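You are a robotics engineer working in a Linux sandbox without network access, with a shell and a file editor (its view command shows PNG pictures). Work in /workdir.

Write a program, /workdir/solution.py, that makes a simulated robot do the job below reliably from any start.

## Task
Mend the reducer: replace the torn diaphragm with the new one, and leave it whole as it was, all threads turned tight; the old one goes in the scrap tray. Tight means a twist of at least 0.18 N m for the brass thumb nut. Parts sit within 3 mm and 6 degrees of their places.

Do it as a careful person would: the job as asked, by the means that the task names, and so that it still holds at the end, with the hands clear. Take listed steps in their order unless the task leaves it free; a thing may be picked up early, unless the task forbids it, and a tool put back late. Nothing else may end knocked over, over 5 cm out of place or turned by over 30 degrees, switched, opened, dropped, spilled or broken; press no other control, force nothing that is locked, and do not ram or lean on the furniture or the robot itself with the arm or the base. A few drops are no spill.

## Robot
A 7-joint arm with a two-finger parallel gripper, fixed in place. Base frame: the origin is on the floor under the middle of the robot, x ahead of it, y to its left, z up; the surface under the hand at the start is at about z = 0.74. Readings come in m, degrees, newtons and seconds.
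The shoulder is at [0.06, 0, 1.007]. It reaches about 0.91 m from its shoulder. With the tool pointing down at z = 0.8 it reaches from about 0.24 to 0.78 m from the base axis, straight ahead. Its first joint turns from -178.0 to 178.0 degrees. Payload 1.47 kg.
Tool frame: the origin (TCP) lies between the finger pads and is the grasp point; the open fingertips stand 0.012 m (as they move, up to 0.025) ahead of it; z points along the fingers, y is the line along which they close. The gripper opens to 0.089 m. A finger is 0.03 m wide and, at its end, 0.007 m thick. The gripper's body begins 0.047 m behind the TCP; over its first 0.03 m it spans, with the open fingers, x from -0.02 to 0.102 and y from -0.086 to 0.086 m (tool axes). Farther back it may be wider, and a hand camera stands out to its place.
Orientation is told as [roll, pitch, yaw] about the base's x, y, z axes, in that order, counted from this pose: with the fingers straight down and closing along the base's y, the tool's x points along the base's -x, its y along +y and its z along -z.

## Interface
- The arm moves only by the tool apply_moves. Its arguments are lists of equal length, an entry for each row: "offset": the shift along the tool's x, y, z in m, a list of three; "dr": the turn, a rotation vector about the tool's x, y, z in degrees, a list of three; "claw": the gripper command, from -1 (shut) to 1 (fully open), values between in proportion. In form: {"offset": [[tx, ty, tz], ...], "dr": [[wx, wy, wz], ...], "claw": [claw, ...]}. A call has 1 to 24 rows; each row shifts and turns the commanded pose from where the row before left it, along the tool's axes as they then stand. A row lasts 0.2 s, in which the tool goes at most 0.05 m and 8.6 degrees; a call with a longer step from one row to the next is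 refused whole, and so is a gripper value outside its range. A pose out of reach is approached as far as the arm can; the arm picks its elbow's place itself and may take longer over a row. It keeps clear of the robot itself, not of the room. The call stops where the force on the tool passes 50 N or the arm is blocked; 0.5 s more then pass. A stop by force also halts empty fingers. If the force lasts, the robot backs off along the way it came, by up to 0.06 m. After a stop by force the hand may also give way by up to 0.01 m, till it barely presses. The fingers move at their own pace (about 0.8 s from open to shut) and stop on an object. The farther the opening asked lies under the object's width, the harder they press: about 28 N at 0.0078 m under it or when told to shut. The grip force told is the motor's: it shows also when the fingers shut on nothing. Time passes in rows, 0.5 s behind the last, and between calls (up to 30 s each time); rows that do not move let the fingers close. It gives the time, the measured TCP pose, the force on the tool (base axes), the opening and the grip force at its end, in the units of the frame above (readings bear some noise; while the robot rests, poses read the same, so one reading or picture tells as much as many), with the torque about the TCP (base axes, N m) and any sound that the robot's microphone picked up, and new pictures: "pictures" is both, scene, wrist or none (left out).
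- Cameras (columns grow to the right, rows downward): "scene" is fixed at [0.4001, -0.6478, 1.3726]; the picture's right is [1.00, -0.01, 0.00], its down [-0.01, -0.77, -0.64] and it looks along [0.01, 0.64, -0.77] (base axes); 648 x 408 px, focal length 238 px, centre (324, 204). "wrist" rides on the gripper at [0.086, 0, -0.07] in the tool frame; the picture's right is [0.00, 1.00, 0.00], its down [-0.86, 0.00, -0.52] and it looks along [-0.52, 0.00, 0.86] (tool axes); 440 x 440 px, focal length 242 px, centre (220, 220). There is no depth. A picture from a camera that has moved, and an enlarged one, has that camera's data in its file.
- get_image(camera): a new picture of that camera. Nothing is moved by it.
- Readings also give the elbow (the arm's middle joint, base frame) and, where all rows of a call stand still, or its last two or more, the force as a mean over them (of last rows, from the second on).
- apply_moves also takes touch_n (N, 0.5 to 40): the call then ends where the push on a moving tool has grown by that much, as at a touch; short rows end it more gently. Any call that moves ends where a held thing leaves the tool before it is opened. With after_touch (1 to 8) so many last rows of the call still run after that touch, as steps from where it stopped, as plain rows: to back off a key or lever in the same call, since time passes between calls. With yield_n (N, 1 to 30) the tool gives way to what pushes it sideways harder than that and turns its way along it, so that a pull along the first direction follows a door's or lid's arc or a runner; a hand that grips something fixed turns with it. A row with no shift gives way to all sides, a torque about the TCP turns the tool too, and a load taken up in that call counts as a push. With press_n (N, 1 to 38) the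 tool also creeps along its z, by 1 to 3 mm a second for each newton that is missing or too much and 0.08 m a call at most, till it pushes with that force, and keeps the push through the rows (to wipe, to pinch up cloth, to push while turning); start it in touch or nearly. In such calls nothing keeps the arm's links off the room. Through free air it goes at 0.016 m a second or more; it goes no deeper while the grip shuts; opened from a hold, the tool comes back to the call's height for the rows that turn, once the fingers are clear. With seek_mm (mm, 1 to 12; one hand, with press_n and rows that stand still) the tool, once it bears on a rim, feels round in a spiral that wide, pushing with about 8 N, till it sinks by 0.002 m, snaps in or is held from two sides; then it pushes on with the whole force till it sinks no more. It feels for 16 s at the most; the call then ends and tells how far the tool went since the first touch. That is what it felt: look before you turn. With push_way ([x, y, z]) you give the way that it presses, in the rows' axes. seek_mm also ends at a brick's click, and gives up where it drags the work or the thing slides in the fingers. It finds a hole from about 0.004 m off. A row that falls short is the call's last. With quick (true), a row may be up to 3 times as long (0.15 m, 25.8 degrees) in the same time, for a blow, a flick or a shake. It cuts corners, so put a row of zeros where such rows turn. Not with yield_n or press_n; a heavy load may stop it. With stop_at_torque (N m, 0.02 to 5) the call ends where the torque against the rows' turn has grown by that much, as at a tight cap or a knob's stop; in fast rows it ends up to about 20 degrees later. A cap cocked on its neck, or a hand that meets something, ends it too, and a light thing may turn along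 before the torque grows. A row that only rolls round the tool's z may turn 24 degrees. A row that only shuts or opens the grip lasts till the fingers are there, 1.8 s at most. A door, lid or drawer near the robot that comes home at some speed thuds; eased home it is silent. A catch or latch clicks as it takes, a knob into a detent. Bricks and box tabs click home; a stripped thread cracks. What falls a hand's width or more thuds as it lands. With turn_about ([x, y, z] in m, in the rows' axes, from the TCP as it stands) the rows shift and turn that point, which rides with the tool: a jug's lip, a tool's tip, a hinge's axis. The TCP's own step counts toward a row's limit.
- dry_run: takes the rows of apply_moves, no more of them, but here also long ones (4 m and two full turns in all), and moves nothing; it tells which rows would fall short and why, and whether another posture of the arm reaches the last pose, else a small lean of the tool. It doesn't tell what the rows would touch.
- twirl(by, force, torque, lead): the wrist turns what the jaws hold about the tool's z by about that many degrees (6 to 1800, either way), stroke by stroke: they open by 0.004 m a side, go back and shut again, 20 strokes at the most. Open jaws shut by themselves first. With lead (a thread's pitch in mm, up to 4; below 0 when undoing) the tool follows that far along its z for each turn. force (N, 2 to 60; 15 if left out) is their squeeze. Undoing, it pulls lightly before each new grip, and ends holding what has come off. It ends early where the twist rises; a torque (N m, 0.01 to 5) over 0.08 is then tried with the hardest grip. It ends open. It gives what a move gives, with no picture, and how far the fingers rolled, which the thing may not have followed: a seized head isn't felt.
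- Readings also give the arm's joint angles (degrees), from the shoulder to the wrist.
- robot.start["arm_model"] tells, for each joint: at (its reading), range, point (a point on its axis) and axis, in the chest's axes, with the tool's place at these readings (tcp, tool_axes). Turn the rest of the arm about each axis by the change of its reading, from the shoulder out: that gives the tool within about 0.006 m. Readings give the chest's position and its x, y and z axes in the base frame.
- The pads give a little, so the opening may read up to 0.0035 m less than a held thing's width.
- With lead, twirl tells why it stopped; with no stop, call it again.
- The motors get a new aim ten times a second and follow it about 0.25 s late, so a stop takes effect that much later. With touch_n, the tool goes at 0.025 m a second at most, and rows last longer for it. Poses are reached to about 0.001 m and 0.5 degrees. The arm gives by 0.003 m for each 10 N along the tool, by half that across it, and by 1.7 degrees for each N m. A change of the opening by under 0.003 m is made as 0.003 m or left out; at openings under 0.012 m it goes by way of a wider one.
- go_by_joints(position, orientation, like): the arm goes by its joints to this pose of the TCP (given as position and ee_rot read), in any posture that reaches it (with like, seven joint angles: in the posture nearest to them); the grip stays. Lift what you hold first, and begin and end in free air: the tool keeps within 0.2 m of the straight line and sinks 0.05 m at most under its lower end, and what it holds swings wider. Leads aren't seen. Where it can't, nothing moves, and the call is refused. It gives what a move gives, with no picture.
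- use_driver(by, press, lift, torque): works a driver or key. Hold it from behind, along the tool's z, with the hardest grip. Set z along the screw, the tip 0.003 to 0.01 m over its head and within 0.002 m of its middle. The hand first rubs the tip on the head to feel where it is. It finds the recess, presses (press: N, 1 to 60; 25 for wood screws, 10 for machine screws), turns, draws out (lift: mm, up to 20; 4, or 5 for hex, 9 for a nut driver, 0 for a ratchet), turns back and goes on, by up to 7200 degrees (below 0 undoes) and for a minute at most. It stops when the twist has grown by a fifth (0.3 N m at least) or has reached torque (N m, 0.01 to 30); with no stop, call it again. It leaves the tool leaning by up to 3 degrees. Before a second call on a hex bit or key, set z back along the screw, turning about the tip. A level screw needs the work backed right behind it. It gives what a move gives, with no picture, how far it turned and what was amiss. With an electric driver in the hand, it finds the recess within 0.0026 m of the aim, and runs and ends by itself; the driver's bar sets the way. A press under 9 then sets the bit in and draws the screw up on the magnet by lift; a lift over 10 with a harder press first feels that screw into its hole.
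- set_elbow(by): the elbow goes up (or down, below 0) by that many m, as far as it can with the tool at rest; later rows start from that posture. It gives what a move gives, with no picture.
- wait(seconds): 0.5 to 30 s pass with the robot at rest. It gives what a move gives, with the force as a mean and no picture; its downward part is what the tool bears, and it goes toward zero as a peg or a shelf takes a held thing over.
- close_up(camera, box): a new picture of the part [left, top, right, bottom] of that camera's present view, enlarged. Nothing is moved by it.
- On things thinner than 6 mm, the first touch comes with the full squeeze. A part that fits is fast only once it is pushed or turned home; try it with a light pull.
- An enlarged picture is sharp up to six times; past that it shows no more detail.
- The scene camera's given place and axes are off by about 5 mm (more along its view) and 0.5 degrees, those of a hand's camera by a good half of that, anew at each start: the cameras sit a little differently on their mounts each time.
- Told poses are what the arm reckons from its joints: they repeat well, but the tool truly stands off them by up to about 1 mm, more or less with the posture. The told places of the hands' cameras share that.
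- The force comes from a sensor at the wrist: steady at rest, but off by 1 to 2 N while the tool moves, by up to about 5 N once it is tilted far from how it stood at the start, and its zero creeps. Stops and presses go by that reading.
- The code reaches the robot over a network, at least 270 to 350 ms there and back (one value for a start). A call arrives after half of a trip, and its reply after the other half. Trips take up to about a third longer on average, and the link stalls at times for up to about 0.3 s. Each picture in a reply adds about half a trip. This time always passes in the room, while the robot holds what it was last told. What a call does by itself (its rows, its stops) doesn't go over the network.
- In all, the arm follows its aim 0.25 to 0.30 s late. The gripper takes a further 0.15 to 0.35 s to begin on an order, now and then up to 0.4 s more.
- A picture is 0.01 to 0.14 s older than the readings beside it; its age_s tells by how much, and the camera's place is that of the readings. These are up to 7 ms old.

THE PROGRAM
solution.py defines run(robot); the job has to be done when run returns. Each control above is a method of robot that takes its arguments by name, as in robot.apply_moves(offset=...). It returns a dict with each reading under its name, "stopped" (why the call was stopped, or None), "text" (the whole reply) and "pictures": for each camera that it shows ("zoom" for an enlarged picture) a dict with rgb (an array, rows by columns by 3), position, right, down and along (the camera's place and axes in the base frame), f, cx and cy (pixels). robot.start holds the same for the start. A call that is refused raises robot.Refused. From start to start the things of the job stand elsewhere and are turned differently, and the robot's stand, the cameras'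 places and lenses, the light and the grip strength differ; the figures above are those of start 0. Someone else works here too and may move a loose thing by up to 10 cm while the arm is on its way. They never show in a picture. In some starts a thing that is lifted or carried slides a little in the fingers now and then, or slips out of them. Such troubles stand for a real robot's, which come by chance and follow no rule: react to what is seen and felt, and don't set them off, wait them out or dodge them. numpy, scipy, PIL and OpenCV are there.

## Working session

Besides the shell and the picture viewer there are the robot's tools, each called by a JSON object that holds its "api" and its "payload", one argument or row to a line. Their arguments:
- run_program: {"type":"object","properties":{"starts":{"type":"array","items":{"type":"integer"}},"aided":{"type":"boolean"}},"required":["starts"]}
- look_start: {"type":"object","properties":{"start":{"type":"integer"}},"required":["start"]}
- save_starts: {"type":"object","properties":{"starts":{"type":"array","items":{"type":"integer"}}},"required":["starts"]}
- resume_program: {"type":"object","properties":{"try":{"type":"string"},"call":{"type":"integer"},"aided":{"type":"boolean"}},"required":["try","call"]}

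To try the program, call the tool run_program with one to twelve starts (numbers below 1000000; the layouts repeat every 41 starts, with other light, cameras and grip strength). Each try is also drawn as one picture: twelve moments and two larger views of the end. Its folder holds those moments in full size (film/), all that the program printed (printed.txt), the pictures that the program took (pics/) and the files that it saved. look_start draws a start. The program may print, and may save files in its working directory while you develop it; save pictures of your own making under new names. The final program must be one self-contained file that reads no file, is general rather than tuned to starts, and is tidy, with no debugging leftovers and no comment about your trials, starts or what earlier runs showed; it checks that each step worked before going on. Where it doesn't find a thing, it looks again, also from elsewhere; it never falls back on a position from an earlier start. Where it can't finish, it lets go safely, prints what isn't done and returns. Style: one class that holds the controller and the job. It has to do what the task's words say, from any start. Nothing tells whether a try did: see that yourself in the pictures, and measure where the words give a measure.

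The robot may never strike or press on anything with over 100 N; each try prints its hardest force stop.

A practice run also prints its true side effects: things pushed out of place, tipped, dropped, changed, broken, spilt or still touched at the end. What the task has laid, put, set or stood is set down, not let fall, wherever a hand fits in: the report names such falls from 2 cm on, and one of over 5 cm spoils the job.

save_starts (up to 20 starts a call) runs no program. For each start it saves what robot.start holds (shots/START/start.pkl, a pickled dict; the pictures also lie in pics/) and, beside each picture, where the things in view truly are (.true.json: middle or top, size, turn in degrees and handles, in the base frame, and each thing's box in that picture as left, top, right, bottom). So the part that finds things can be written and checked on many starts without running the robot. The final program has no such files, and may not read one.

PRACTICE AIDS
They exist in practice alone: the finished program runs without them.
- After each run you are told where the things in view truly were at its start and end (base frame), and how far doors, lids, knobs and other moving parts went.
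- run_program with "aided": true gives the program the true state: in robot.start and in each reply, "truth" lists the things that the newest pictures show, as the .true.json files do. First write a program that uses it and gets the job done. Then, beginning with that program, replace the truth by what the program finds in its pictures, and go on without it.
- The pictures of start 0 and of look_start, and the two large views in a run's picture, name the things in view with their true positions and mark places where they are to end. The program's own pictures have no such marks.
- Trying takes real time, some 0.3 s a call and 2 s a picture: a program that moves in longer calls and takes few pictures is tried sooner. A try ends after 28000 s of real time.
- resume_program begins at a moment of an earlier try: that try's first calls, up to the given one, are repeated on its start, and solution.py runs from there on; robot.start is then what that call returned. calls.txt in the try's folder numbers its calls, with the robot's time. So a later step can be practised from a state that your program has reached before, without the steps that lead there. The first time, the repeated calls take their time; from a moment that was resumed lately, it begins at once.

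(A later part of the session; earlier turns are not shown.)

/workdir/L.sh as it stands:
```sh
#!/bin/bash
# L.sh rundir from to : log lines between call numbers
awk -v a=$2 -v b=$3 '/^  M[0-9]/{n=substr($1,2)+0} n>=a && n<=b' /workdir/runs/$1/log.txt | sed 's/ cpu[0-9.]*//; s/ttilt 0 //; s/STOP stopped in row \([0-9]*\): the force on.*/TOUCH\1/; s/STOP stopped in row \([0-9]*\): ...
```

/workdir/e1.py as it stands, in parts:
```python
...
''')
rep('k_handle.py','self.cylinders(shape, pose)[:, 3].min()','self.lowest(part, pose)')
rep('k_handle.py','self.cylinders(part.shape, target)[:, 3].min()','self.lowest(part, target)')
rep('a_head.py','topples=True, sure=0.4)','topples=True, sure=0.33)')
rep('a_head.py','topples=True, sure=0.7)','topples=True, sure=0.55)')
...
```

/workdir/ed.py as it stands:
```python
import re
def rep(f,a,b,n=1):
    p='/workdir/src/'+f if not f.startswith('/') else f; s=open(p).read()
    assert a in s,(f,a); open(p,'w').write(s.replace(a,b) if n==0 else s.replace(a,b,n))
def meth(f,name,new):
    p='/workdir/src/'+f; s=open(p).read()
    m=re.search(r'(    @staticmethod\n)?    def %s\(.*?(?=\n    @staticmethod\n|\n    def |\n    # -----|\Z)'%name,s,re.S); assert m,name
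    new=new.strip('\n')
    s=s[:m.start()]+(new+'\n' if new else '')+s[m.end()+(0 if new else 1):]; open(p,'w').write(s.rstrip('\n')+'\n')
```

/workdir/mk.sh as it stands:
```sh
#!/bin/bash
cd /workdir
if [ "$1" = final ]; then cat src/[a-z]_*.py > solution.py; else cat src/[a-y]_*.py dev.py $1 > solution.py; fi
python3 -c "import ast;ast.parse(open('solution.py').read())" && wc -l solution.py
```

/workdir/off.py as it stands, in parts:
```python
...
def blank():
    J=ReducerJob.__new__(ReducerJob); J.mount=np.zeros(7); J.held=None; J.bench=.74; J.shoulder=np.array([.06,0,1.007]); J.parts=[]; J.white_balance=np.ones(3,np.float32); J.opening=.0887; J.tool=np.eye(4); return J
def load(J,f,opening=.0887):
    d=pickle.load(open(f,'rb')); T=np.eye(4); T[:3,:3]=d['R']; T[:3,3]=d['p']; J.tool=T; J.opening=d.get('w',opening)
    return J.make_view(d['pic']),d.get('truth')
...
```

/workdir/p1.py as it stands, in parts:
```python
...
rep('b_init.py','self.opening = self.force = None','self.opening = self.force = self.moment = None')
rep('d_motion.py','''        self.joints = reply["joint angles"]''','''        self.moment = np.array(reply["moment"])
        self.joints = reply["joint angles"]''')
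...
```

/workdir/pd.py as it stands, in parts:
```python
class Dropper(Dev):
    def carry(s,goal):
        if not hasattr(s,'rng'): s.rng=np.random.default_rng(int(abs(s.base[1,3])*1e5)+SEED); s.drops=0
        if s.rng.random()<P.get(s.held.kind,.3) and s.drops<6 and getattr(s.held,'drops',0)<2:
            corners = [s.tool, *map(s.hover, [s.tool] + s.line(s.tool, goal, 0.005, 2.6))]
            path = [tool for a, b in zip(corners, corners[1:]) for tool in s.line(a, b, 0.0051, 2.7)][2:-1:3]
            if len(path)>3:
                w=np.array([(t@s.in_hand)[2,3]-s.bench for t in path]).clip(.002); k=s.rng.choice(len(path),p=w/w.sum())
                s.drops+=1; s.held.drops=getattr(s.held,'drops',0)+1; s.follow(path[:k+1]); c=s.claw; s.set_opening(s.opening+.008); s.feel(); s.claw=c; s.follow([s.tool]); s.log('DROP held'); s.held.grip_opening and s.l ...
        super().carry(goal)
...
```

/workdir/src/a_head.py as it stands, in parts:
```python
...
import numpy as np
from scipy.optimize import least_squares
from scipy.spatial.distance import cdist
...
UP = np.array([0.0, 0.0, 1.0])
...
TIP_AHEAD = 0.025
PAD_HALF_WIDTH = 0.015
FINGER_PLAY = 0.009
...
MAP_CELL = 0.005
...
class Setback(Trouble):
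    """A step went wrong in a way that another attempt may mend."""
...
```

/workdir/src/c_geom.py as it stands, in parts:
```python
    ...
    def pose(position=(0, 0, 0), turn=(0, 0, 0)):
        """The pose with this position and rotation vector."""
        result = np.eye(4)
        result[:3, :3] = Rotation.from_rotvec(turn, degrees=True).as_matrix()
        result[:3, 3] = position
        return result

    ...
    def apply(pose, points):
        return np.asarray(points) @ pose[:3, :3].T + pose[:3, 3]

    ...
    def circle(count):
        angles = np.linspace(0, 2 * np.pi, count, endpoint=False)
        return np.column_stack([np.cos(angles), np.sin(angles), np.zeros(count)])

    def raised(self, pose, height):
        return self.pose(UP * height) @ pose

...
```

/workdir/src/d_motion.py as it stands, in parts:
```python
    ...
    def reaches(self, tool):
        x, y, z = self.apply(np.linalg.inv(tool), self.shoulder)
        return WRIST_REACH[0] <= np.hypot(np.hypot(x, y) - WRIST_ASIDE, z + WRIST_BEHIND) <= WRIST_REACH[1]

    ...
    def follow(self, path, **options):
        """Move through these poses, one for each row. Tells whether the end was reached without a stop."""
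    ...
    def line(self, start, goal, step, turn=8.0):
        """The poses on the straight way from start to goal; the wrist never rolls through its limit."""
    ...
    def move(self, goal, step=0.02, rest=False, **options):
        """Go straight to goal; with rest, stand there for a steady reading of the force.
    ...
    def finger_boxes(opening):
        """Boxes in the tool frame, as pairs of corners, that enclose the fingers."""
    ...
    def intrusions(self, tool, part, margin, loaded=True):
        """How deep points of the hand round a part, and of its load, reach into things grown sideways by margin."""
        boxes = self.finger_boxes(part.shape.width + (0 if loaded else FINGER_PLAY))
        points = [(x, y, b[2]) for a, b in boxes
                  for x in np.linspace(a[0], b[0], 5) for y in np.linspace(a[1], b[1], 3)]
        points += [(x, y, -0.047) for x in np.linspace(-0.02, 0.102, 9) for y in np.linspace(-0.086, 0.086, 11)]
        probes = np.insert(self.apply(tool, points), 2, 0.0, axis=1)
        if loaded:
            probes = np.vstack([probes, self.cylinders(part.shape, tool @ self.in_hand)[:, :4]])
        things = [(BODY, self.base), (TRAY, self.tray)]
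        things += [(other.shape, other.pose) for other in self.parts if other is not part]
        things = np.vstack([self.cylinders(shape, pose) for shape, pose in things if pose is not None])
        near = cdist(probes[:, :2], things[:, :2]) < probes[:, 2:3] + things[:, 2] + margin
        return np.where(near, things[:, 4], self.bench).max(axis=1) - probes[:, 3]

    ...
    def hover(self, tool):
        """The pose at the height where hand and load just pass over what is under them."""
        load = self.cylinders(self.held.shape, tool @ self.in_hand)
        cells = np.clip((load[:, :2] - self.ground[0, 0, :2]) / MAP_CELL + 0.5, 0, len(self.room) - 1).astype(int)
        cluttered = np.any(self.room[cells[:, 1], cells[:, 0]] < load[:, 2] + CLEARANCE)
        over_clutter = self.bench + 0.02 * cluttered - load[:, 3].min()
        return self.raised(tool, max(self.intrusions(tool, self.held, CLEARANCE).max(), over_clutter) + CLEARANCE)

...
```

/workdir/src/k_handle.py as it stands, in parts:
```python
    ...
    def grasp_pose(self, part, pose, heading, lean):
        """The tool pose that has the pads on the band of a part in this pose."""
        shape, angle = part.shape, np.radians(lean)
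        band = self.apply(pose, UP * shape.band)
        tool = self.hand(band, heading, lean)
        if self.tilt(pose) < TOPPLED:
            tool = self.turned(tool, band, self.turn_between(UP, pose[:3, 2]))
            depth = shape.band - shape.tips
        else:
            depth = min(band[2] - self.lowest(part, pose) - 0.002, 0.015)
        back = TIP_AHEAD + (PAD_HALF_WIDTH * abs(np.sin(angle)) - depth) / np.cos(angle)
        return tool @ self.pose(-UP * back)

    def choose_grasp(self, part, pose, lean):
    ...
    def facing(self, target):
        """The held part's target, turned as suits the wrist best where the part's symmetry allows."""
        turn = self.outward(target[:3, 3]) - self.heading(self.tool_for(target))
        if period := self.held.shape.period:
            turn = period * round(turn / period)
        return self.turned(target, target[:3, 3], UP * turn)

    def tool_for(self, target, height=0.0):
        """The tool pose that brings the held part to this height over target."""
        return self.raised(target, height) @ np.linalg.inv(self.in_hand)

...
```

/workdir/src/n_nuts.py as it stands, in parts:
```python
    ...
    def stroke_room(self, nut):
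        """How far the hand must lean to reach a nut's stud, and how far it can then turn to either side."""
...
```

```bash
cd /workdir && ./L.sh 024_start26 183 214 190 | grep -v "travel<"; echo; ./L.sh 024_start24 118 150 190 | grep -v "travel<"; echo;  ./L.sh 024_start24 333 380 190 | grep -v "travel<"; echo; ./L.sh 024_start24 618 660 190 | grep -v "travel<"
```

```text
M183 t401 lose_load<lose_load p[.3799,-.465,.8442] r[.3,.0,124.4] F[.0,-.1,.4] Mz-.01 w.0100 g0 j[2,-1,1]  
SETBACK the right thumb nut slipped out of the fingers
STEP remove right thumb nut call 183 t 401.0
F50 examine nut sh .75 p[269.8,-464.4,720.8] tilt 5.8 ERR [-2.6,-3.0,-18.8] ttilt 180 z[.74,.765]
F51 resolve nut sh .59 p[272.0,-466.1,727.5] tilt 6.7 ERR [-.3,-1.7,-12.1] ttilt 180 z[.74,.765]
F52 resolve nut sh .87 p[274.6,-465.0,764.8] tilt 179.3 ERR [-.2,-.5,.3] ttilt 180 z[.74,.765]
M196 t427 reach_down<pick p[.2653,-.4783,.7713] r[-.2,-31.9,54.6] F[.4,-.2,1.2] Mz.03 w.0351 g0 j[0,25,35]  
M197 t429 grip<pick p[.2647,-.4801,.7737] r[-.3,-31.8,54.6] F[-.4,-1.6,5.1] Mz.05 w.0208 g28 j[0,25,35]  
M198 t431 grip<pick p[.2647,-.4796,.7736] r[-.1,-32.0,54.6] F[.5,-.1,1.2] Mz.03 w.0348 g0 j[0,25,35]  
SETBACK the fingers missed the right thumb nut call 198
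F53 examine nut sh 1.00 p[275.6,-463.1,721.2] tilt 1.1 
F54 resolve nut sh .67 p[271.6,-466.0,726.8] tilt 12.0 
F55 resolve nut sh .88 p[276.0,-464.4,764.7] tilt 179.5 
M211 t459 reach_down<pick p[.2667,-.4777,.7719] r[.1,-32.0,55.0] F[.5,-.1,1.0] Mz.03 w.0351 g0 j[4,22,36]  
M212 t461 grip<pick p[.2668,-.479,.7743] r[.0,-31.9,55.0] F[-.7,-1.3,5.9] Mz.09 w.0208 g28 j[4,22,37]  
M213 t463 grip<pick p[.2668,-.4787,.7742] r[.1,-32.1,55.0] F[.8,.0,1.0] Mz.05 w.0348 g0 j[4,22,37]  
SETBACK the fingers missed the right thumb nut call 213

M118 t247 lose_load<lose_load p[.6398,-.024,.8222] r[.2,-.1,177.3] F[-.2,-.4,.1] Mz-.01 w.0099 g0 j[0,0,0]  
SETBACK the right thumb nut slipped out of the fingers
STEP remove right thumb nut call 118 t 247.4
F36 examine nut sh .78 p[479.1,-86.2,723.3] tilt 15.7 ERR [-3.6,-1.2,-16.7] ttilt 180 z[.74,.765]
F37 resolve nut sh .70 p[485.0,-88.5,725.3] tilt 11.9 ERR [-.0,-2.0,-14.5] ttilt 180 z[.74,.765]
F38 resolve nut sh .85 p[486.3,-84.0,763.6] tilt 178.8 ERR [.1,.0,-.9] ttilt 180 z[.74,.765]
M131 t272 reach_down<pick p[.5016,-.0879,.7718] r[-.3,-32.2,168.9] F[-.5,-.2,.7] Mz-.03 w.0356 g0 j[0,0,0]  
M132 t274 grip<pick p[.5033,-.0881,.7746] r[-.3,-31.9,168.9] F[.8,-.3,5.2] Mz-.03 w.0208 g28 j[0,0,0]  
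M133 t276 grip<pick p[.5032,-.0882,.7746] r[-.3,-31.9,168.9] F[-.1,.1,.3] Mz.00 w.0348 g0 j[0,0,0]  
SETBACK the fingers missed the right thumb nut call 133
F39 examine nut sh 1.00 p[485.0,-84.5,721.1] tilt .3 ERR [.0,-.5,-18.4] ttilt 180 z[.74,.765]
F40 resolve nut sh .70 p[483.9,-89.8,725.9] tilt 13.2 ERR [.2,-3.0,-13.9] ttilt 180 z[.74,.765]
F41 resolve nut sh .87 p[485.3,-84.8,764.3] tilt 179.0 ERR [.3,-.8,-.2] ttilt 180 z[.74,.765]
M146 t302 reach_down<pick p[.499,-.0883,.7716] r[-.2,-31.9,169.1] F[-.3,-.1,.5] Mz-.02 w.0351 g0 j[3,-2,1]  
M147 t304 grip<pick p[.5004,-.0878,.7725] r[-.2,-31.8,169.1] F[.8,.0,2.7] Mz-.06 w.0247 g28 j[3,-2,1]  
M148 t309 carry<carry p[.5504,-.1063,.7789] r[-.8,57.1,-99.8] F[.3,.6,-1.0] Mz.01 w.0247 g28 j[35,29,-131]  
M149 t310 carry<carry p[.5512,-.1059,.7832] r[.0,57.1,-99.3] F[.7,.4,-.9] Mz.05 w.0247 g28 j[36,29,-131]  
F42 check_grip nut sh .94 p[553.3,-99.6,766.3] tilt 90.2 ERR [-.2,.1,-.7] ttilt 91 z[.753,.781] band [-.6,.4,30.2] d [-.9,.4,-.0] rot [.3,1.9,-3.1]

M333 t712 lose_load<lose_load p[.6765,-.0041,.8627] r[-.1,.0,179.5] F[-.6,.1,.0] Mz-.02 w.0099 g0 j[4,-2,1]  
SETBACK the right thumb nut slipped out of the fingers
STEP remove right thumb nut call 333 t 711.8
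F81 examine nut sh .77 p[504.0,-31.2,723.2] tilt 15.9 ERR [-3.6,-.6,-16.8] ttilt 180 z[.74,.765]
F82 resolve nut sh .70 p[510.8,-35.6,725.5] tilt 13.7 ERR [.3,-2.6,-14.3] ttilt 180 z[.74,.765]
F83 resolve nut sh .87 p[511.6,-30.4,764.0] tilt 178.9 ERR [.4,-.4,-.5] ttilt 180 z[.74,.765]
M346 t738 reach_down<pick p[.5258,-.0351,.7714] r[-.2,-32.3,161.3] F[-.5,.0,.4] Mz-.02 w.0351 g0 j[5,3,10]  
M347 t740 grip<pick p[.5276,-.0358,.775] r[-.1,-32.1,161.3] F[.0,-.2,6.7] Mz.01 w.0208 g28 j[5,2,10]  
M348 t742 grip<pick p[.5275,-.0357,.7749] r[-.1,-32.1,161.3] F[-.6,.1,.3] Mz-.03 w.0348 g0 j[5,2,10]  
SETBACK the fingers missed the right thumb nut call 348
F84 examine nut sh 1.00 p[509.8,-30.2,721.0] tilt 1.2 
F85 resolve nut sh .70 p[509.9,-34.7,726.1] tilt 12.1 
F86 resolve nut sh .88 p[510.8,-30.1,764.3] tilt 178.9 
M361 t769 reach_down<pick p[.5258,-.0351,.7719] r[.2,-32.2,161.0] F[-.4,.3,.7] Mz-.01 w.0351 g0 j[11,0,13]  
M362 t770 grip<pick p[.5276,-.0357,.775] r[.1,-31.9,161.0] F[1.3,-.8,6.3] Mz-.01 w.0208 g28 j[11,0,13]  
M363 t772 grip<pick p[.5274,-.0357,.7749] r[.0,-31.9,161.0] F[-.4,.0,.7] Mz-.01 w.0348 g0 j[11,0,13]  
SETBACK the fingers missed the right thumb nut call 363
F87 examine nut sh 1.00 p[509.5,-29.7,721.7] tilt 1.3 ERR [-.2,.3,-17.8] ttilt 180 z[.74,.765]
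F88 resolve nut sh .72 p[509.4,-34.7,726.3] tilt 12.2 ERR [-.0,-2.1,-13.4] ttilt 180 z[.74,.765]
F89 resolve nut sh .87 p[510.1,-30.0,764.6] tilt 179.0 ERR [.3,-.1,.1] ttilt 180 z[.74,.765]
M376 t799 reach_down<pick p[.5246,-.0345,.7699] r[.1,-32.0,161.1] F[-.5,-.1,.4] Mz-.02 w.0356 g0 j[18,-4,16]  
M377 t801 grip<pick p[.5248,-.0346,.7702] r[.0,-31.9,161.1] F[-.3,.1,.2] Mz-.01 w.0255 g28 j[18,-4,16]  
M378 t806 carry<carry p[.5314,.1465,.7791] r[.0,56.9,-100.4] F[-.1,.6,-1.2] Mz-.03 w.0255 g28 j[66,-20,-83]  
M379 t807 carry<carry p[.5312,.1464,.7818] r[-.1,56.8,-100.5] F[-.1,.5,-1.0] Mz-.04 w.0255 g28 j[66,-20,-83]  
F90 check_grip nut sh .97 p[532.1,150.8,765.7] tilt 90.5 ERR [-.9,-.5,-.4] ttilt 91 z[.748,.784] band [-1.0,.1,28.1] d [-.6,.1,.0] rot [-.0,-.1,.1]

M618 t1328 lose_load<lose_load p[.6617,-.0125,.8558] r[.1,.3,178.9] F[-.5,.4,.4] Mz.01 w.0099 g0 j[-9,5,-3]  
SETBACK the right thumb nut slipped out of the fingers
STEP remove right thumb nut call 618 t 1327.6
F161 examine nut sh .34 p[722.0,73.7,754.0] tilt 136.0 ERR [46.9,-19.8,-72.0] z[.805,.83]
F162 examine nut sh .57 p[613.3,-145.8,751.1] tilt 44.7 ERR [1.9,1.7,8.0] ttilt 180 z[.74,.765]
F163 resolve nut sh .56 p[614.7,-145.7,725.7] tilt 13.7 ERR [.3,-2.9,-14.2] ttilt 180 z[.74,.765]
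F164 resolve nut sh .90 p[616.2,-140.6,764.8] tilt 178.9 ERR [.2,-.4,.3] ttilt 180 z[.74,.765]
M632 t1356 reach_down<pick p[.5965,-.135,.7722] r[-.1,23.9,165.9] F[-.8,.1,.7] Mz.01 w.0356 g0 j[-2,15,-12]  
M633 t1357 grip<pick p[.5973,-.1351,.7737] r[.0,24.1,165.9] F[-1.4,.5,4.5] Mz.00 w.0208 g29 j[-2,15,-12]  
M634 t1360 grip<pick p[.5974,-.1361,.7737] r[.0,24.1,165.9] F[-.9,.0,.4] Mz.01 w.0351 g0 j[-2,15,-12]  
SETBACK the fingers missed the right thumb nut call 634
F165 examine nut sh .82 p[615.9,-139.7,722.8] tilt 6.3 ERR [-.8,-.3,-16.8] ttilt 180 z[.74,.765]
F166 resolve nut sh .47 p[617.3,-146.1,725.7] tilt 14.4 ERR [.7,-3.0,-14.2] ttilt 180 z[.74,.765]
F167 resolve nut sh .89 p[618.4,-140.8,764.8] tilt 178.7 ERR [.6,-.4,.3] ttilt 180 z[.74,.765]
M647 t1388 reach_down<pick p[.6143,-.1547,.7727] r[-.1,-32.2,75.9] F[-.5,1.0,.8] Mz-.06 w.0348 g0 j[-12,46,49] TOUCH11
M648 t1389 reach_down<pick p[.6139,-.1537,.7738] r[.0,-32.2,75.9] F[-.6,.6,.6] Mz-.06 w.0348 g0 j[-12,46,49]  
M649 t1395 grip<pick p[.6151,-.1557,.7767] r[-.2,-32.1,75.9] F[.0,-.5,4.3] Mz-.07 w.0244 g28 j[-12,46,49]  
M650 t1401 carry<carry p[.577,-.1575,.8322] r[-4.8,34.8,166.0] F[-.5,-2.2,.6] Mz.16 w.0224 g6 j[39,31,-38] TOUCH23
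SETBACK the arm was stopped on its way call 650
M652 t1405 lose_load<check_load p[.5772,-.1521,.8914] r[-4.1,33.9,168.5] F[-1.1,.2,-.5] Mz-.02 w.0000 g23 j[38,31,-35]  EXTRA {'stops so far': '1,the hardest at 58 N'}
SLIP c653 right thumb nut at [-128.4,-201.3,132.9] ERR [70.7,-49.5,115.5] z[.74,.765] w .0
M654 t1409 lose_load<lose_load p[.5772,-.1521,.8914] r[-4.1,33.9,168.5] F[-1.1,.3,-.3] Mz-.03 w.0000 g23 j[38,31,-35]  EXTRA {'stops so far': '1,the hardest at 58 N'}
M655 t1410 lose_load<lose_load p[.5772,-.1521,.8914] r[-4.1,33.9,168.5] F[-.8,.0,-.3] Mz.00 w.0099 g0 j[38,31,-35]  EXTRA {'stops so far': '1,the hardest at 58 N'}
M658 t1415 take_posture<travel p[.5769,-.1524,.9358] r[-4.0,34.0,168.5] F[-.7,.0,.0] Mz.01 w.0889 g0 j[36,31,-33]  EXTRA {'stops so far': '1,the hardest at 58 N'}
```

```bash
cd /workdir && cat > tr.py <<'EOF'
import sys,glob,pickle,numpy as np
run,name=sys.argv[1],sys.argv[2]; seen=set()
for f in sorted(glob.glob(f'runs/{run}/F*.pkl')):
    d=pickle.load(open(f,'rb'))
    for t in d['truth'] or []:
        if name in t['name']:
            k=(tuple(np.round(t['centre'],2)),t['tilt'])
            if k not in seen: seen.add(k); print(f[-8:-4],t['name'],t['centre'],t['tilt'])
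EOF
python3 tr.py 024_start20 nut; python3 tr.py 024_start25 nut;  python3 tr.py 024_start24 nut; cat runs/024_start20/printed.txt | tail -3 | cut -c1-200
```

```text
F003 brass thumb nut [0.77, 0.0, 0.817] 0
F003 brass thumb nut [0.68, 0.052, 0.817] 0
F003 brass thumb nut [0.68, -0.052, 0.817] 0
F029 brass thumb nut [0.545, -0.115, 0.767] 11
F030 brass thumb nut [0.546, -0.115, 0.752] 0
F036 brass thumb nut [0.388, 0.24, 0.753] 90
F044 brass thumb nut [0.546, -0.115, 0.766] 1
F003 brass thumb nut [0.72, 0.0, 0.817] 0
F003 brass thumb nut [0.63, 0.052, 0.817] 0
F003 brass thumb nut [0.63, -0.052, 0.817] 0
F029 brass thumb nut [0.494, -0.115, 0.767] 18
F030 brass thumb nut [0.496, -0.116, 0.752] 0
F003 brass thumb nut [0.77, 0.05, 0.817] 0
F003 brass thumb nut [0.68, 0.102, 0.817] 0
F003 brass thumb nut [0.68, -0.002, 0.817] 0
F029 brass thumb nut [0.55, -0.076, 0.766] 0
F030 brass thumb nut [0.55, -0.075, 0.752] 0
F036 brass thumb nut [0.486, -0.084, 0.752] 180
F039 brass thumb nut [0.485, -0.084, 0.752] 180
F042 brass thumb nut [0.555, -0.087, 0.767] 91
F043 brass thumb nut [0.557, -0.086, 0.753] 90
F046 brass thumb nut [0.555, -0.08, 0.767] 1
F047 brass thumb nut [0.555, -0.08, 0.752] 0
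F053 brass thumb nut [0.579, -0.041, 0.752] 180
F056 brass thumb nut [0.533, 0.164, 0.769] 101
F057 brass thumb nut [0.534, 0.16, 0.753] 90
F060 brass thumb nut [0.535, 0.17, 0.767] 1
F061 brass thumb nut [0.535, 0.17, 0.752] 0
F070 brass thumb nut [0.555, -0.086, 0.769] 101
F071 brass thumb nut [0.546, -0.088, 0.753] 90
F081 brass thumb nut [0.511, -0.03, 0.752] 180
F090 brass thumb nut [0.534, 0.164, 0.766] 91
F101 brass thumb nut [0.649, -0.011, 0.766] 160
F136 brass thumb nut [0.547, -0.078, 0.772] 142
F137 brass thumb nut [0.539, -0.088, 0.753] 90
F140 brass thumb nut [0.55, -0.074, 0.767] 10
F148 brass thumb nut [0.466, 0.006, 0.753] 90
F154 brass thumb nut [0.55, -0.074, 0.766] 1
F161 brass thumb nut [0.616, -0.14, 0.752] 180
F168 brass thumb nut [0.531, -0.093, 0.752] 0
F172 brass thumb nut [0.536, 0.169, 0.767] 0
F179 brass thumb nut [0.454, 0.171, 0.753] 90
F220 brass thumb nut [0.534, 0.17, 0.752] 0
Trying again: the far thumb nut was not found.
Trying again: the far thumb nut was not found.
Stopped: the far thumb nut was not found. Not done: take off the far thumb nut, lose the far thumb nut, take off the far thumb nut, lose the far thumb nut, take off the far thumb nut, lose the far thu
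```

View /workdir/runs/024_start20/film.png

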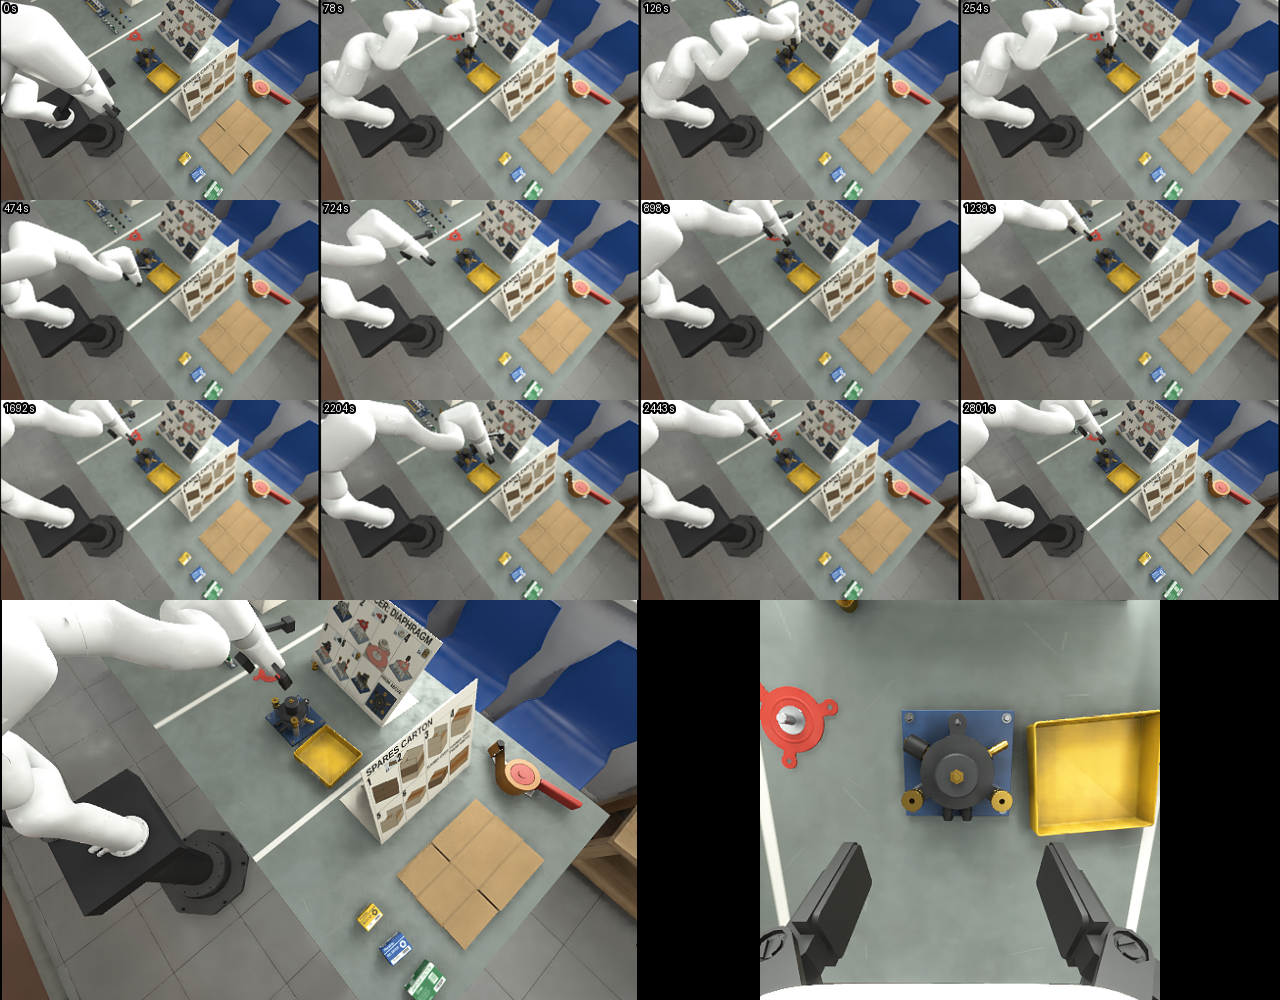

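```bash
cd /workdir && for d in runs/00* runs/01* runs/020*; do n=$(grep -c -iE "slipped|left the tool" $d/printed.txt 2>/dev/null); [ "$n" != 0 ] && [ -n "$n" ] && { echo "$d"; grep -hE "SLIP" $d/log.txt | cut -c1-140| head -3; grep -ih slipped $d/printed.txt | head -3 | cut -c1-100; }; done 2>/dev/null | head -50; ./L.sh 024_start20 154 164 190
```

```text
runs/013_start0
Trying again: the left thumb nut slipped out of the fingers.
Trying again: the spring seat slipped out of the fingers.
runs/016_start0
SLIP new diaphragm at [0.7, 0.1, 87.0] ERR [0.7, -1.0, 25.9] yaw 0.1 ttilt 6 z[0.793, 0.833]
Trying again: the new diaphragm slipped out of the fingers.
runs/016_start1
SLIP spring seat at [-204.7, -174.8, 88.5] ERR [0.1, 4.2, 89.4] ttilt 0 z[0.74, 0.755]
Trying again: the spring seat slipped out of the fingers.
runs/016_start3
SLIP left thumb nut at [-30.7, 52.6, 127.6] ERR [1.1, 0.2, 57.0] ttilt 0 z[0.81, 0.835]
SLIP cover at [0.9, -0.7, 128.1] ERR [1.4, 7.3, 59.5] yaw -17.9 ttilt 8 z[0.797, 0.876]
Trying again: the left thumb nut slipped out of the fingers.
Trying again: the cover slipped out of the fingers.
runs/017_start10
SLIP left thumb nut at [-92.1, 86.1, 127.1] ERR [210.3, -40.3, 127.1] ttilt 0 z[0.74, 0.765]
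Trying again: the left thumb nut slipped out of the fingers.
runs/017_start7
SLIP right thumb nut at [-89.5, -203.5, 126.8] ERR [14.7, 27.6, 126.0] ttilt 90 z[0.737, 0.768]
Trying again: the right thumb nut slipped out of the fingers.
runs/017_start9
SLIP new diaphragm at [-0.0, 0.6, 75.7] ERR [-0.6, 3.2, 7.5] yaw -3.8 ttilt 7 z[0.797, 0.84]
SLIP new diaphragm at [-28.5, -3.4, 126.8] ERR [3.4, -8.3, 68.6] yaw -4.6 ttilt 0 z[0.798, 0.82]
SLIP cover at [-194.9, -43.0, 69.3] ERR [-0.2, -2.3, 69.6] yaw -4.7 ttilt 0 z[0.74, 0.795]
Trying again: the new diaphragm slipped out of the fingers.
Trying again: the new diaphragm slipped out of the fingers.
Trying again: the cover slipped out of the fingers.
runs/020_start15
SLIP new diaphragm at [-130.0, 58.1, 50.7] ERR [-7.1, 3.0, 50.3] yaw 120.9 ttilt 0 z[0.74, 0.762]
SLIP new diaphragm at [-67.4, 29.9, 82.2] ERR [-7.3, -31.5, 68.8] yaw 119.4 ttilt 13 z[0.739, 0.789]
Trying again: the new diaphragm slipped out of the fingers.
Trying again: the new diaphragm slipped out of the fingers.
M154 t362 feel<carry p[.7602,-.0042,.857] r[.1,4.0,179.6] F[.5,.0,-.4] Mz.01 w.0336 g0 j[0,0,0]  
M155 t364 carry<lose p[.7608,-.0042,.8578] r[.1,4.0,179.6] F[.1,-.1,1.6] Mz.00 w.0232 g28 j[0,0,0]  
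DROP held
M156 t365 carry<carry p[.7692,-.0029,.8578] r[.3,3.8,-180.0] F[-.4,-1.4,3.8] Mz.02 w.0229 g28 j[0,0,0]  
M157 t366 carry<carry p[.7691,.0007,.8579] r[.2,3.8,-179.9] F[.0,-.3,.8] Mz.02 w.0229 g28 j[0,0,0]  
STEP remove far thumb nut call 157 t 365.8
M158 t367 travel<choose_place p[.7697,-.0004,.9021] r[.1,3.9,-180.0] F[.7,.0,-1.3] Mz.00 w.0229 g28 j[0,0,0]  
M159 t371 travel<choose_place p[.4509,-.0926,.954] r[-.2,9.7,166.6] F[.5,-.1,-1.1] Mz.01 w.0229 g28 j[-5,-2,1]  
M161 t376 carry<carry p[.4938,-.1039,.7848] r[.1,7.5,166.5] F[.4,-.3,-.4] Mz.01 w.0000 g23 j[-6,2,-2] STOP stopped in row 18: the held thing left the tool; the command 
M162 t379 lose_load<check_load p[.4939,-.1039,.7848] r[.1,7.6,166.5] F[.5,-.1,-.6] Mz.01 w.0000 g22 j[-6,2,-1]  
SLIP c163 far thumb nut at [-213.4,-103.6,10.4] ERR [-166.7,-94.0,-54.0] z[.805,.83] w .0
M164 t382 lose_load<lose_load p[.4939,-.1039,.7848] r[.1,7.6,166.5] F[.5,-.2,-.6] Mz.01 w.0000 g22 j[-6,2,-1]  
```

```bash
cd /workdir && cat > e3.py <<'EOF'
from ed import *
meth('d_motion.py','carry','''
    def chain(self, stops, step, turn):
        return [tool for a, b in zip(stops, stops[1:]) for tool in self.line(a, b, step, turn)]

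    def lowest_way(self, goal):
        """The path to goal, straight or round the reducer, on which the held part would fall least far."""
        def exposure(stops):
            tools = [self.hover(tool) for tool in self.chain(stops, 0.01, 180)]
            return sum(((tool @ self.in_hand)[2, 3] - self.bench) ** 2 + (not self.reaches(tool)) for tool in tools)

        level = self.raised(goal, self.tool[2, 3] - goal[2, 3])
        straight = self.line(self.tool, level, 0.01)
        halfway = straight[len(straight) // 2]
        detours = [[self.tool, self.pose((point - halfway[:3, 3]) * (1, 1, 0)) @ halfway, level]
                   for point in self.apply(self.base, 0.13 * self.circle(12))]
        stops = min([[self.tool, level]] + detours, key=lambda stops: exposure(stops) * (1 + 0.15 * len(stops)))
        path = self.chain([self.tool, *map(self.hover, [self.tool] + self.chain(stops, 0.005, 2.6))], 0.0051, 2.7)
        return path[2:-1:3] + path[-1:]

    def carry(self, goal):
        if not (self.follow(self.lowest_way(goal), touch_n=8) and self.move(goal, 0.005, touch_n=6)):
            raise Setback("the arm was stopped on its way")
''')
rep('d_motion.py','''        boxes = self.finger_boxes(part.shape.width + (0 if loaded else FINGER_PLAY))
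''','''        boxes = self.finger_boxes(part.shape.width)
        if not loaded:
            boxes += self.finger_boxes(part.shape.width + FINGER_PLAY)
''')
rep('k_handle.py','''        back = TIP_AHEAD + (PAD_HALF_WIDTH * abs(np.sin(angle)) - depth) / np.cos(angle)
        return tool @ self.pose(-UP * back)
''','''        slope = abs(np.sin(angle)) + 1e-9
        aside = np.clip(PAD_HALF_WIDTH - depth / slope, 0, 0.009)  # Leaning pads reach deepest with one corner.
        back = TIP_AHEAD + ((PAD_HALF_WIDTH - aside) * slope - depth) / np.cos(angle)
        return tool @ self.pose((np.copysign(aside, lean), 0, -back))
''')
s=open('ps.py').read()
a=s.index("            corners = [s.tool"); b=s.index("            if len(path)>3")
open('ps.py','w').write(s[:a]+"            path=s.lowest_way(goal)[:-1]\n"+s[b:].replace("s.follow(path[:k+1])","s.follow(path[:k+1],touch_n=8)"))
s=open('pd.py').read()
a=s.index("            corners = [s.tool"); b=s.index("            if len(path)>3")
open('pd.py','w').write(s[:a]+"            path=s.lowest_way(goal)[:-1]\n"+s[b:])
EOF
python3 e3.py; cat > t10.py <<'EOF'
from off import *
import time
J=blank(); J.base=J.pose((.71,0,.74)); J.tray=J.pose((.704,-.192,.744)); 
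steps=np.arange(-90,91)*MAP_CELL; x,y=np.meshgrid(steps,steps); J.ground=np.stack([x,y,0*x],-1)+J.base[:3,3]; J.room=np.ones(x.shape); J.room[abs(y+.19)<.12]=.0; J.room[x<-.13]=1
J.steps(); n0,n1,n2,old,new,seat,spring,cover=J.parts; new.pose=J.pose((.79,.25,.74))
for n,pl in ((n0,(-.165,-.115)),(n0,(-.165,.125)),(n1,(-.165,.125)),(n1,(-.165,-.125)),(n2,(-.09,.18))):
    lean=J.stroke_room(n)[0]; p=J.raised(n.home,.013); J.tool=J.grasp_pose(n,p,100,lean); J.held=n; J.in_hand=np.linalg.inv(J.tool)@p
    goal=J.tool_for(J.facing(J.base@J.pose((*pl,0))),.014); t=time.time(); path=J.lowest_way(goal)
    print(n.name,lean,'%.1fs'%(time.time()-t),' '.join('%d,%d,%d'%tuple(((q@J.in_hand)[:3,3]-J.base[:3,3])*1000) for q in path))
J.held=None
p=J.pose((.5,0,.765),(180,0,0))
for lean in (-32,0,24):
    g=J.grasp_pose(n0,p,0,lean); print(lean,J.apply(g,[(15e-3,0,.025),(-15e-3,0,.025)])-(.5,0,.74))
EOF
python3 t10.py
```

```text
far thumb nut 4 0.6s 60,0,88 56,-1,100 46,-6,105 40,-10,114 29,-15,116 18,-21,120 7,-26,125 -1,-31,115 -10,-35,113 -17,-39,106 -25,-43,101 -36,-49,99 -49,-56,99 -60,-61,96 -67,-65,90 -68,-65,76 -69,-66,62 -71,-66,47 -76,-69,38 -89,-76,38 -102,-83,36 -116,-90,35 -125,-94,30 -131,-97,21 -138,-101,12 -151,-108,12 -165,-114,12
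far thumb nut 4 0.6s 60,0,88 53,3,97 47,7,106 40,10,115 29,16,118 16,24,118 6,30,115 -4,36,113 -15,42,109 -26,48,106 -35,53,99 -48,60,99 -58,66,96 -69,72,91 -72,74,79 -75,75,66 -77,76,53 -84,80,44 -89,83,30 -99,89,25 -108,93,17 -121,101,16 -134,108,15 -147,115,13 -160,122,12 -165,125,10
left thumb nut 0 0.6s -26,60,82 -22,72,82 -18,80,74 -17,85,63 -16,86,48 -16,87,34 -15,88,20 -11,101,20 -7,109,12 -3,119,11 0,129,10 -14,129,10 -29,129,10 -43,128,10 -58,128,10 -72,127,10 -87,127,10 -101,126,10 -116,126,10 -131,126,10 -145,125,10 -160,125,10 -165,125,10
left thumb nut 0 0.6s -37,53,82 -47,54,82 -55,55,74 -64,57,71 -73,58,67 -75,59,56 -83,60,52 -89,61,44 -98,62,40 -106,63,36 -107,64,22 -112,65,12 -113,62,24 -115,55,32 -118,44,36 -120,36,44 -124,22,44 -128,8,44 -130,0,36 -133,-10,32 -135,-18,24 -138,-29,19 -142,-44,19 -146,-58,19 -150,-72,19 -154,-87,19 -158,-101,19 -162,-115,19 -165,-125,19
right thumb nut 0 0.7s -30,-51,89 -43,-45,89 -49,-41,82 -56,-38,74 -64,-33,67 -77,-27,67 -82,-24,54 -95,-18,54 -106,-12,51 -116,-6,47 -123,-3,40 -130,0,32 -126,14,32 -123,29,32 -120,43,32 -118,51,24 -115,63,19 -112,77,19 -109,92,19 -107,102,27 -104,116,27 -100,131,27 -98,142,23 -97,145,10 -94,160,10 -91,175,10 -89,180,10
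-32 [[ 0.0072 -0.      0.002 ]
 [-0.0182 -0.      0.0179]]
0 [[ 0.015 -0.     0.002]
 [-0.015 -0.     0.002]]
24 [[ 0.0173 -0.      0.0142]
 [-0.0101 -0.      0.002 ]]
```

```bash
cd /workdir && python3 - <<'EOF'
from ed import *
rep('d_motion.py','self.bench) ** 2 + (not','self.bench) ** 3 + (not')
rep('d_motion.py','0.13 * self.circle(12)','0.12 * self.circle(24)')
EOF
sed -i 's/J.grasp_pose(n,p,100,lean)/J.grasp_pose(n,p,J.stroke_room(n)[1],lean)/' t10.py; python3 t10.py | head -5; sed 's/(.71,0,.74)/(.66,0,.74)/; s/(.704,/(.66,/' t10.py > t10b.py; python3 t10b.py | head -2;  sed 's/(.71,0,.74)/(.733,0,.74)/' t10.py > t10b.py; python3 t10b.py | head -2
```

```text
far thumb nut 4 1.1s 60,0,92 60,0,106 60,-3,94 60,-14,90 60,-22,82 60,-29,74 60,-39,72 60,-49,68 60,-54,54 60,-68,54 60,-83,54 60,-93,48 61,-103,44 51,-104,47 36,-104,46 24,-105,48 11,-106,51 -2,-106,50 -17,-107,49 -32,-108,49 -47,-109,47 -56,-109,44 -71,-110,44 -86,-111,44 -101,-111,44 -112,-112,41 -118,-112,32 -130,-113,30 -134,-113,17 -145,-114,13 -160,-114,12 -165,-114,12
far thumb nut 4 1.1s 60,0,92 60,0,106 60,7,98 60,14,90 60,22,78 60,34,75 60,44,68 60,49,54 60,64,54 60,79,54 60,89,48 60,97,40 60,101,28 60,104,24 57,104,38 51,105,48 36,106,48 21,108,48 17,108,36 10,109,26 6,109,13 4,109,27 1,109,41 -12,111,41 -22,112,50 -37,113,50 -44,114,40 -50,114,32 -61,115,27 -76,117,26 -91,118,25 -101,119,17 -115,120,15 -130,121,14 -145,123,13 -160,124,12 -165,125,10
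left thumb nut 0 1.1s -30,56,82 -30,63,82 -30,70,82 -30,75,74 -30,82,74 -30,86,64 -30,88,51 -30,88,38 -30,89,24 -30,94,20 -30,101,20 -30,106,12 -31,113,12 -40,116,12 -55,117,12 -70,118,12 -83,119,11 -95,120,10 -110,121,10 -125,122,10 -140,123,10 -155,124,10 -165,125,10
left thumb nut 0 1.2s -35,50,82 -44,48,82 -51,46,78 -58,44,74 -64,43,67 -71,41,64 -75,40,51 -82,39,50 -90,37,52 -98,35,52 -104,33,47 -110,32,40 -117,26,40 -120,16,32 -121,13,44 -124,5,46 -127,-6,44 -131,-17,40 -133,-25,32 -136,-33,24 -139,-44,19 -144,-58,19 -148,-72,19 -152,-84,16 -154,-91,10 -158,-102,13 -160,-110,19 -165,-125,19
right thumb nut 0 1.1s -30,-51,89 -38,-49,85 -47,-47,82 -54,-46,74 -64,-43,74 -71,-41,67 -76,-40,60 -81,-39,52 -90,-37,50 -98,-35,47 -109,-32,47 -115,-28,46 -114,-16,47 -112,-1,47 -110,13,47 -108,27,47 -107,37,40 -105,52,40 -103,67,40 -103,72,27 -102,81,20 -100,91,27 -99,106,27 -97,121,27 -95,135,27 -94,143,18 -93,150,10 -91,165,10 -89,179,10
far thumb nut 0 1.1s 60,0,91 60,0,105 60,-4,97 60,-9,89 60,-17,85 59,-24,78 59,-30,71 59,-38,67 59,-48,67 59,-56,64 59,-61,54 59,-71,54 59,-81,54 59,-89,51 59,-97,47 55,-104,47 40,-104,47 25,-105,47 15,-106,44 1,-106,44 -8,-107,49 -23,-108,49 -37,-108,49 -47,-109,44 -62,-109,44 -76,-110,44 -91,-111,44 -106,-112,44 -113,-112,35 -123,-112,31 -132,-113,26 -140,-113,19 -155,-114,19 -165,-115,19
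far thumb nut 0 1.2s 60,0,91 60,0,105 60,6,97 60,12,89 60,20,82 59,29,74 59,37,67 59,49,67 60,58,60 60,66,54 60,78,54 60,89,51 60,96,43 60,98,29 60,103,20 45,105,20 42,105,33 40,105,47 25,107,47 14,108,43 11,108,31 3,109,22 -3,109,12 -18,111,12 -32,112,12 -36,112,24 -47,114,27 -62,115,27 -76,116,27 -91,118,27 -106,119,27 -116,120,19 -130,121,19 -145,123,19 -153,123,13 -158,124,16 -163,124,13 -165,125,10
far thumb nut 13 1.1s 59,0,90 60,-14,90 60,-21,82 61,-29,74 61,-38,68 61,-48,61 62,-58,54 62,-73,54 63,-87,53 63,-97,48 61,-102,46 51,-103,47 38,-103,46 29,-104,44 19,-104,46 6,-105,49 -5,-106,51 -15,-106,49 -25,-107,47 -35,-107,45 -50,-108,44 -65,-109,44 -80,-110,44 -95,-111,44 -110,-112,44 -125,-112,44 -136,-113,40 -141,-113,26 -144,-113,14 -155,-114,10 -164,-114,10
far thumb nut 13 1.1s 59,0,90 60,14,90 60,21,78 60,31,71 61,43,68 61,48,54 61,62,54 62,77,54 62,87,50 62,90,37 62,98,28 63,103,16 57,106,18 53,107,32 49,107,44 38,108,48 23,109,48 19,109,36 13,110,30 8,110,43 -6,111,43 -16,112,51 -30,114,51 -39,114,44 -44,115,32 -53,115,27 -60,116,24 -73,117,22 -85,118,21 -90,118,12 -100,119,10 -115,120,10 -130,122,10 -145,123,10 -160,124,10 -165,125,10
```

```bash
cd /workdir && python3 - <<'EOF'
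from ed import *
rep('d_motion.py','''        path = self.chain([self.tool, *map(self.hover, [self.tool] + self.chain(stops, 0.005, 2.6))], 0.0051, 2.7)
''','''        tools = np.array([self.hover(tool) for tool in [self.tool] + self.chain(stops, 0.005, 2.6)])
        tools[:, 2, 3] = grey_closing(tools[:, 2, 3], 13, mode="nearest")
        path = self.chain([self.tool, *tools], 0.0051, 2.7)
''')
rep('a_head.py','from scipy.optimize','from scipy.ndimage import grey_closing\nfrom scipy.optimize')
EOF
python3 t10.py | head -3; echo "MODE='nut'; N=8; SEED=2" > pm.py; cat ps.py pm.py > px.py; ./mk.sh px.py
```

```text
far thumb nut 4 1.1s 60,0,92 60,0,106 60,-3,94 60,-14,90 60,-22,82 60,-29,74 60,-39,72 60,-49,68 60,-54,54 60,-68,54 60,-83,54 60,-93,51 56,-103,51 41,-104,51 26,-105,51 11,-106,51 -2,-106,50 -17,-107,49 -32,-108,49 -47,-109,47 -56,-109,44 -71,-110,44 -86,-111,44 -101,-111,44 -112,-112,41 -118,-112,32 -130,-113,30 -134,-113,17 -145,-114,13 -160,-114,13 -165,-114,13
far thumb nut 4 1.1s 60,0,92 60,0,106 60,7,98 60,14,90 60,22,78 60,34,75 60,44,68 60,49,54 60,64,54 60,79,54 60,89,48 60,104,48 46,105,48 31,107,48 16,108,48 1,109,48 -12,111,48 -22,112,50 -37,113,50 -44,114,40 -50,114,32 -61,115,27 -76,117,26 -91,118,25 -101,119,17 -115,120,15 -130,121,14 -145,123,14 -160,124,14 -165,125,14
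left thumb nut 0 1.1s -30,56,82 -30,63,82 -30,70,82 -30,75,74 -30,82,74 -30,86,64 -30,88,51 -30,88,38 -30,89,24 -30,94,20 -30,101,20 -30,106,12 -31,113,12 -40,116,12 -55,117,12 -70,118,12 -83,119,11 -95,120,10 -110,121,10 -125,122,10 -140,123,10 -155,124,10 -165,125,10
1696 solution.py
```

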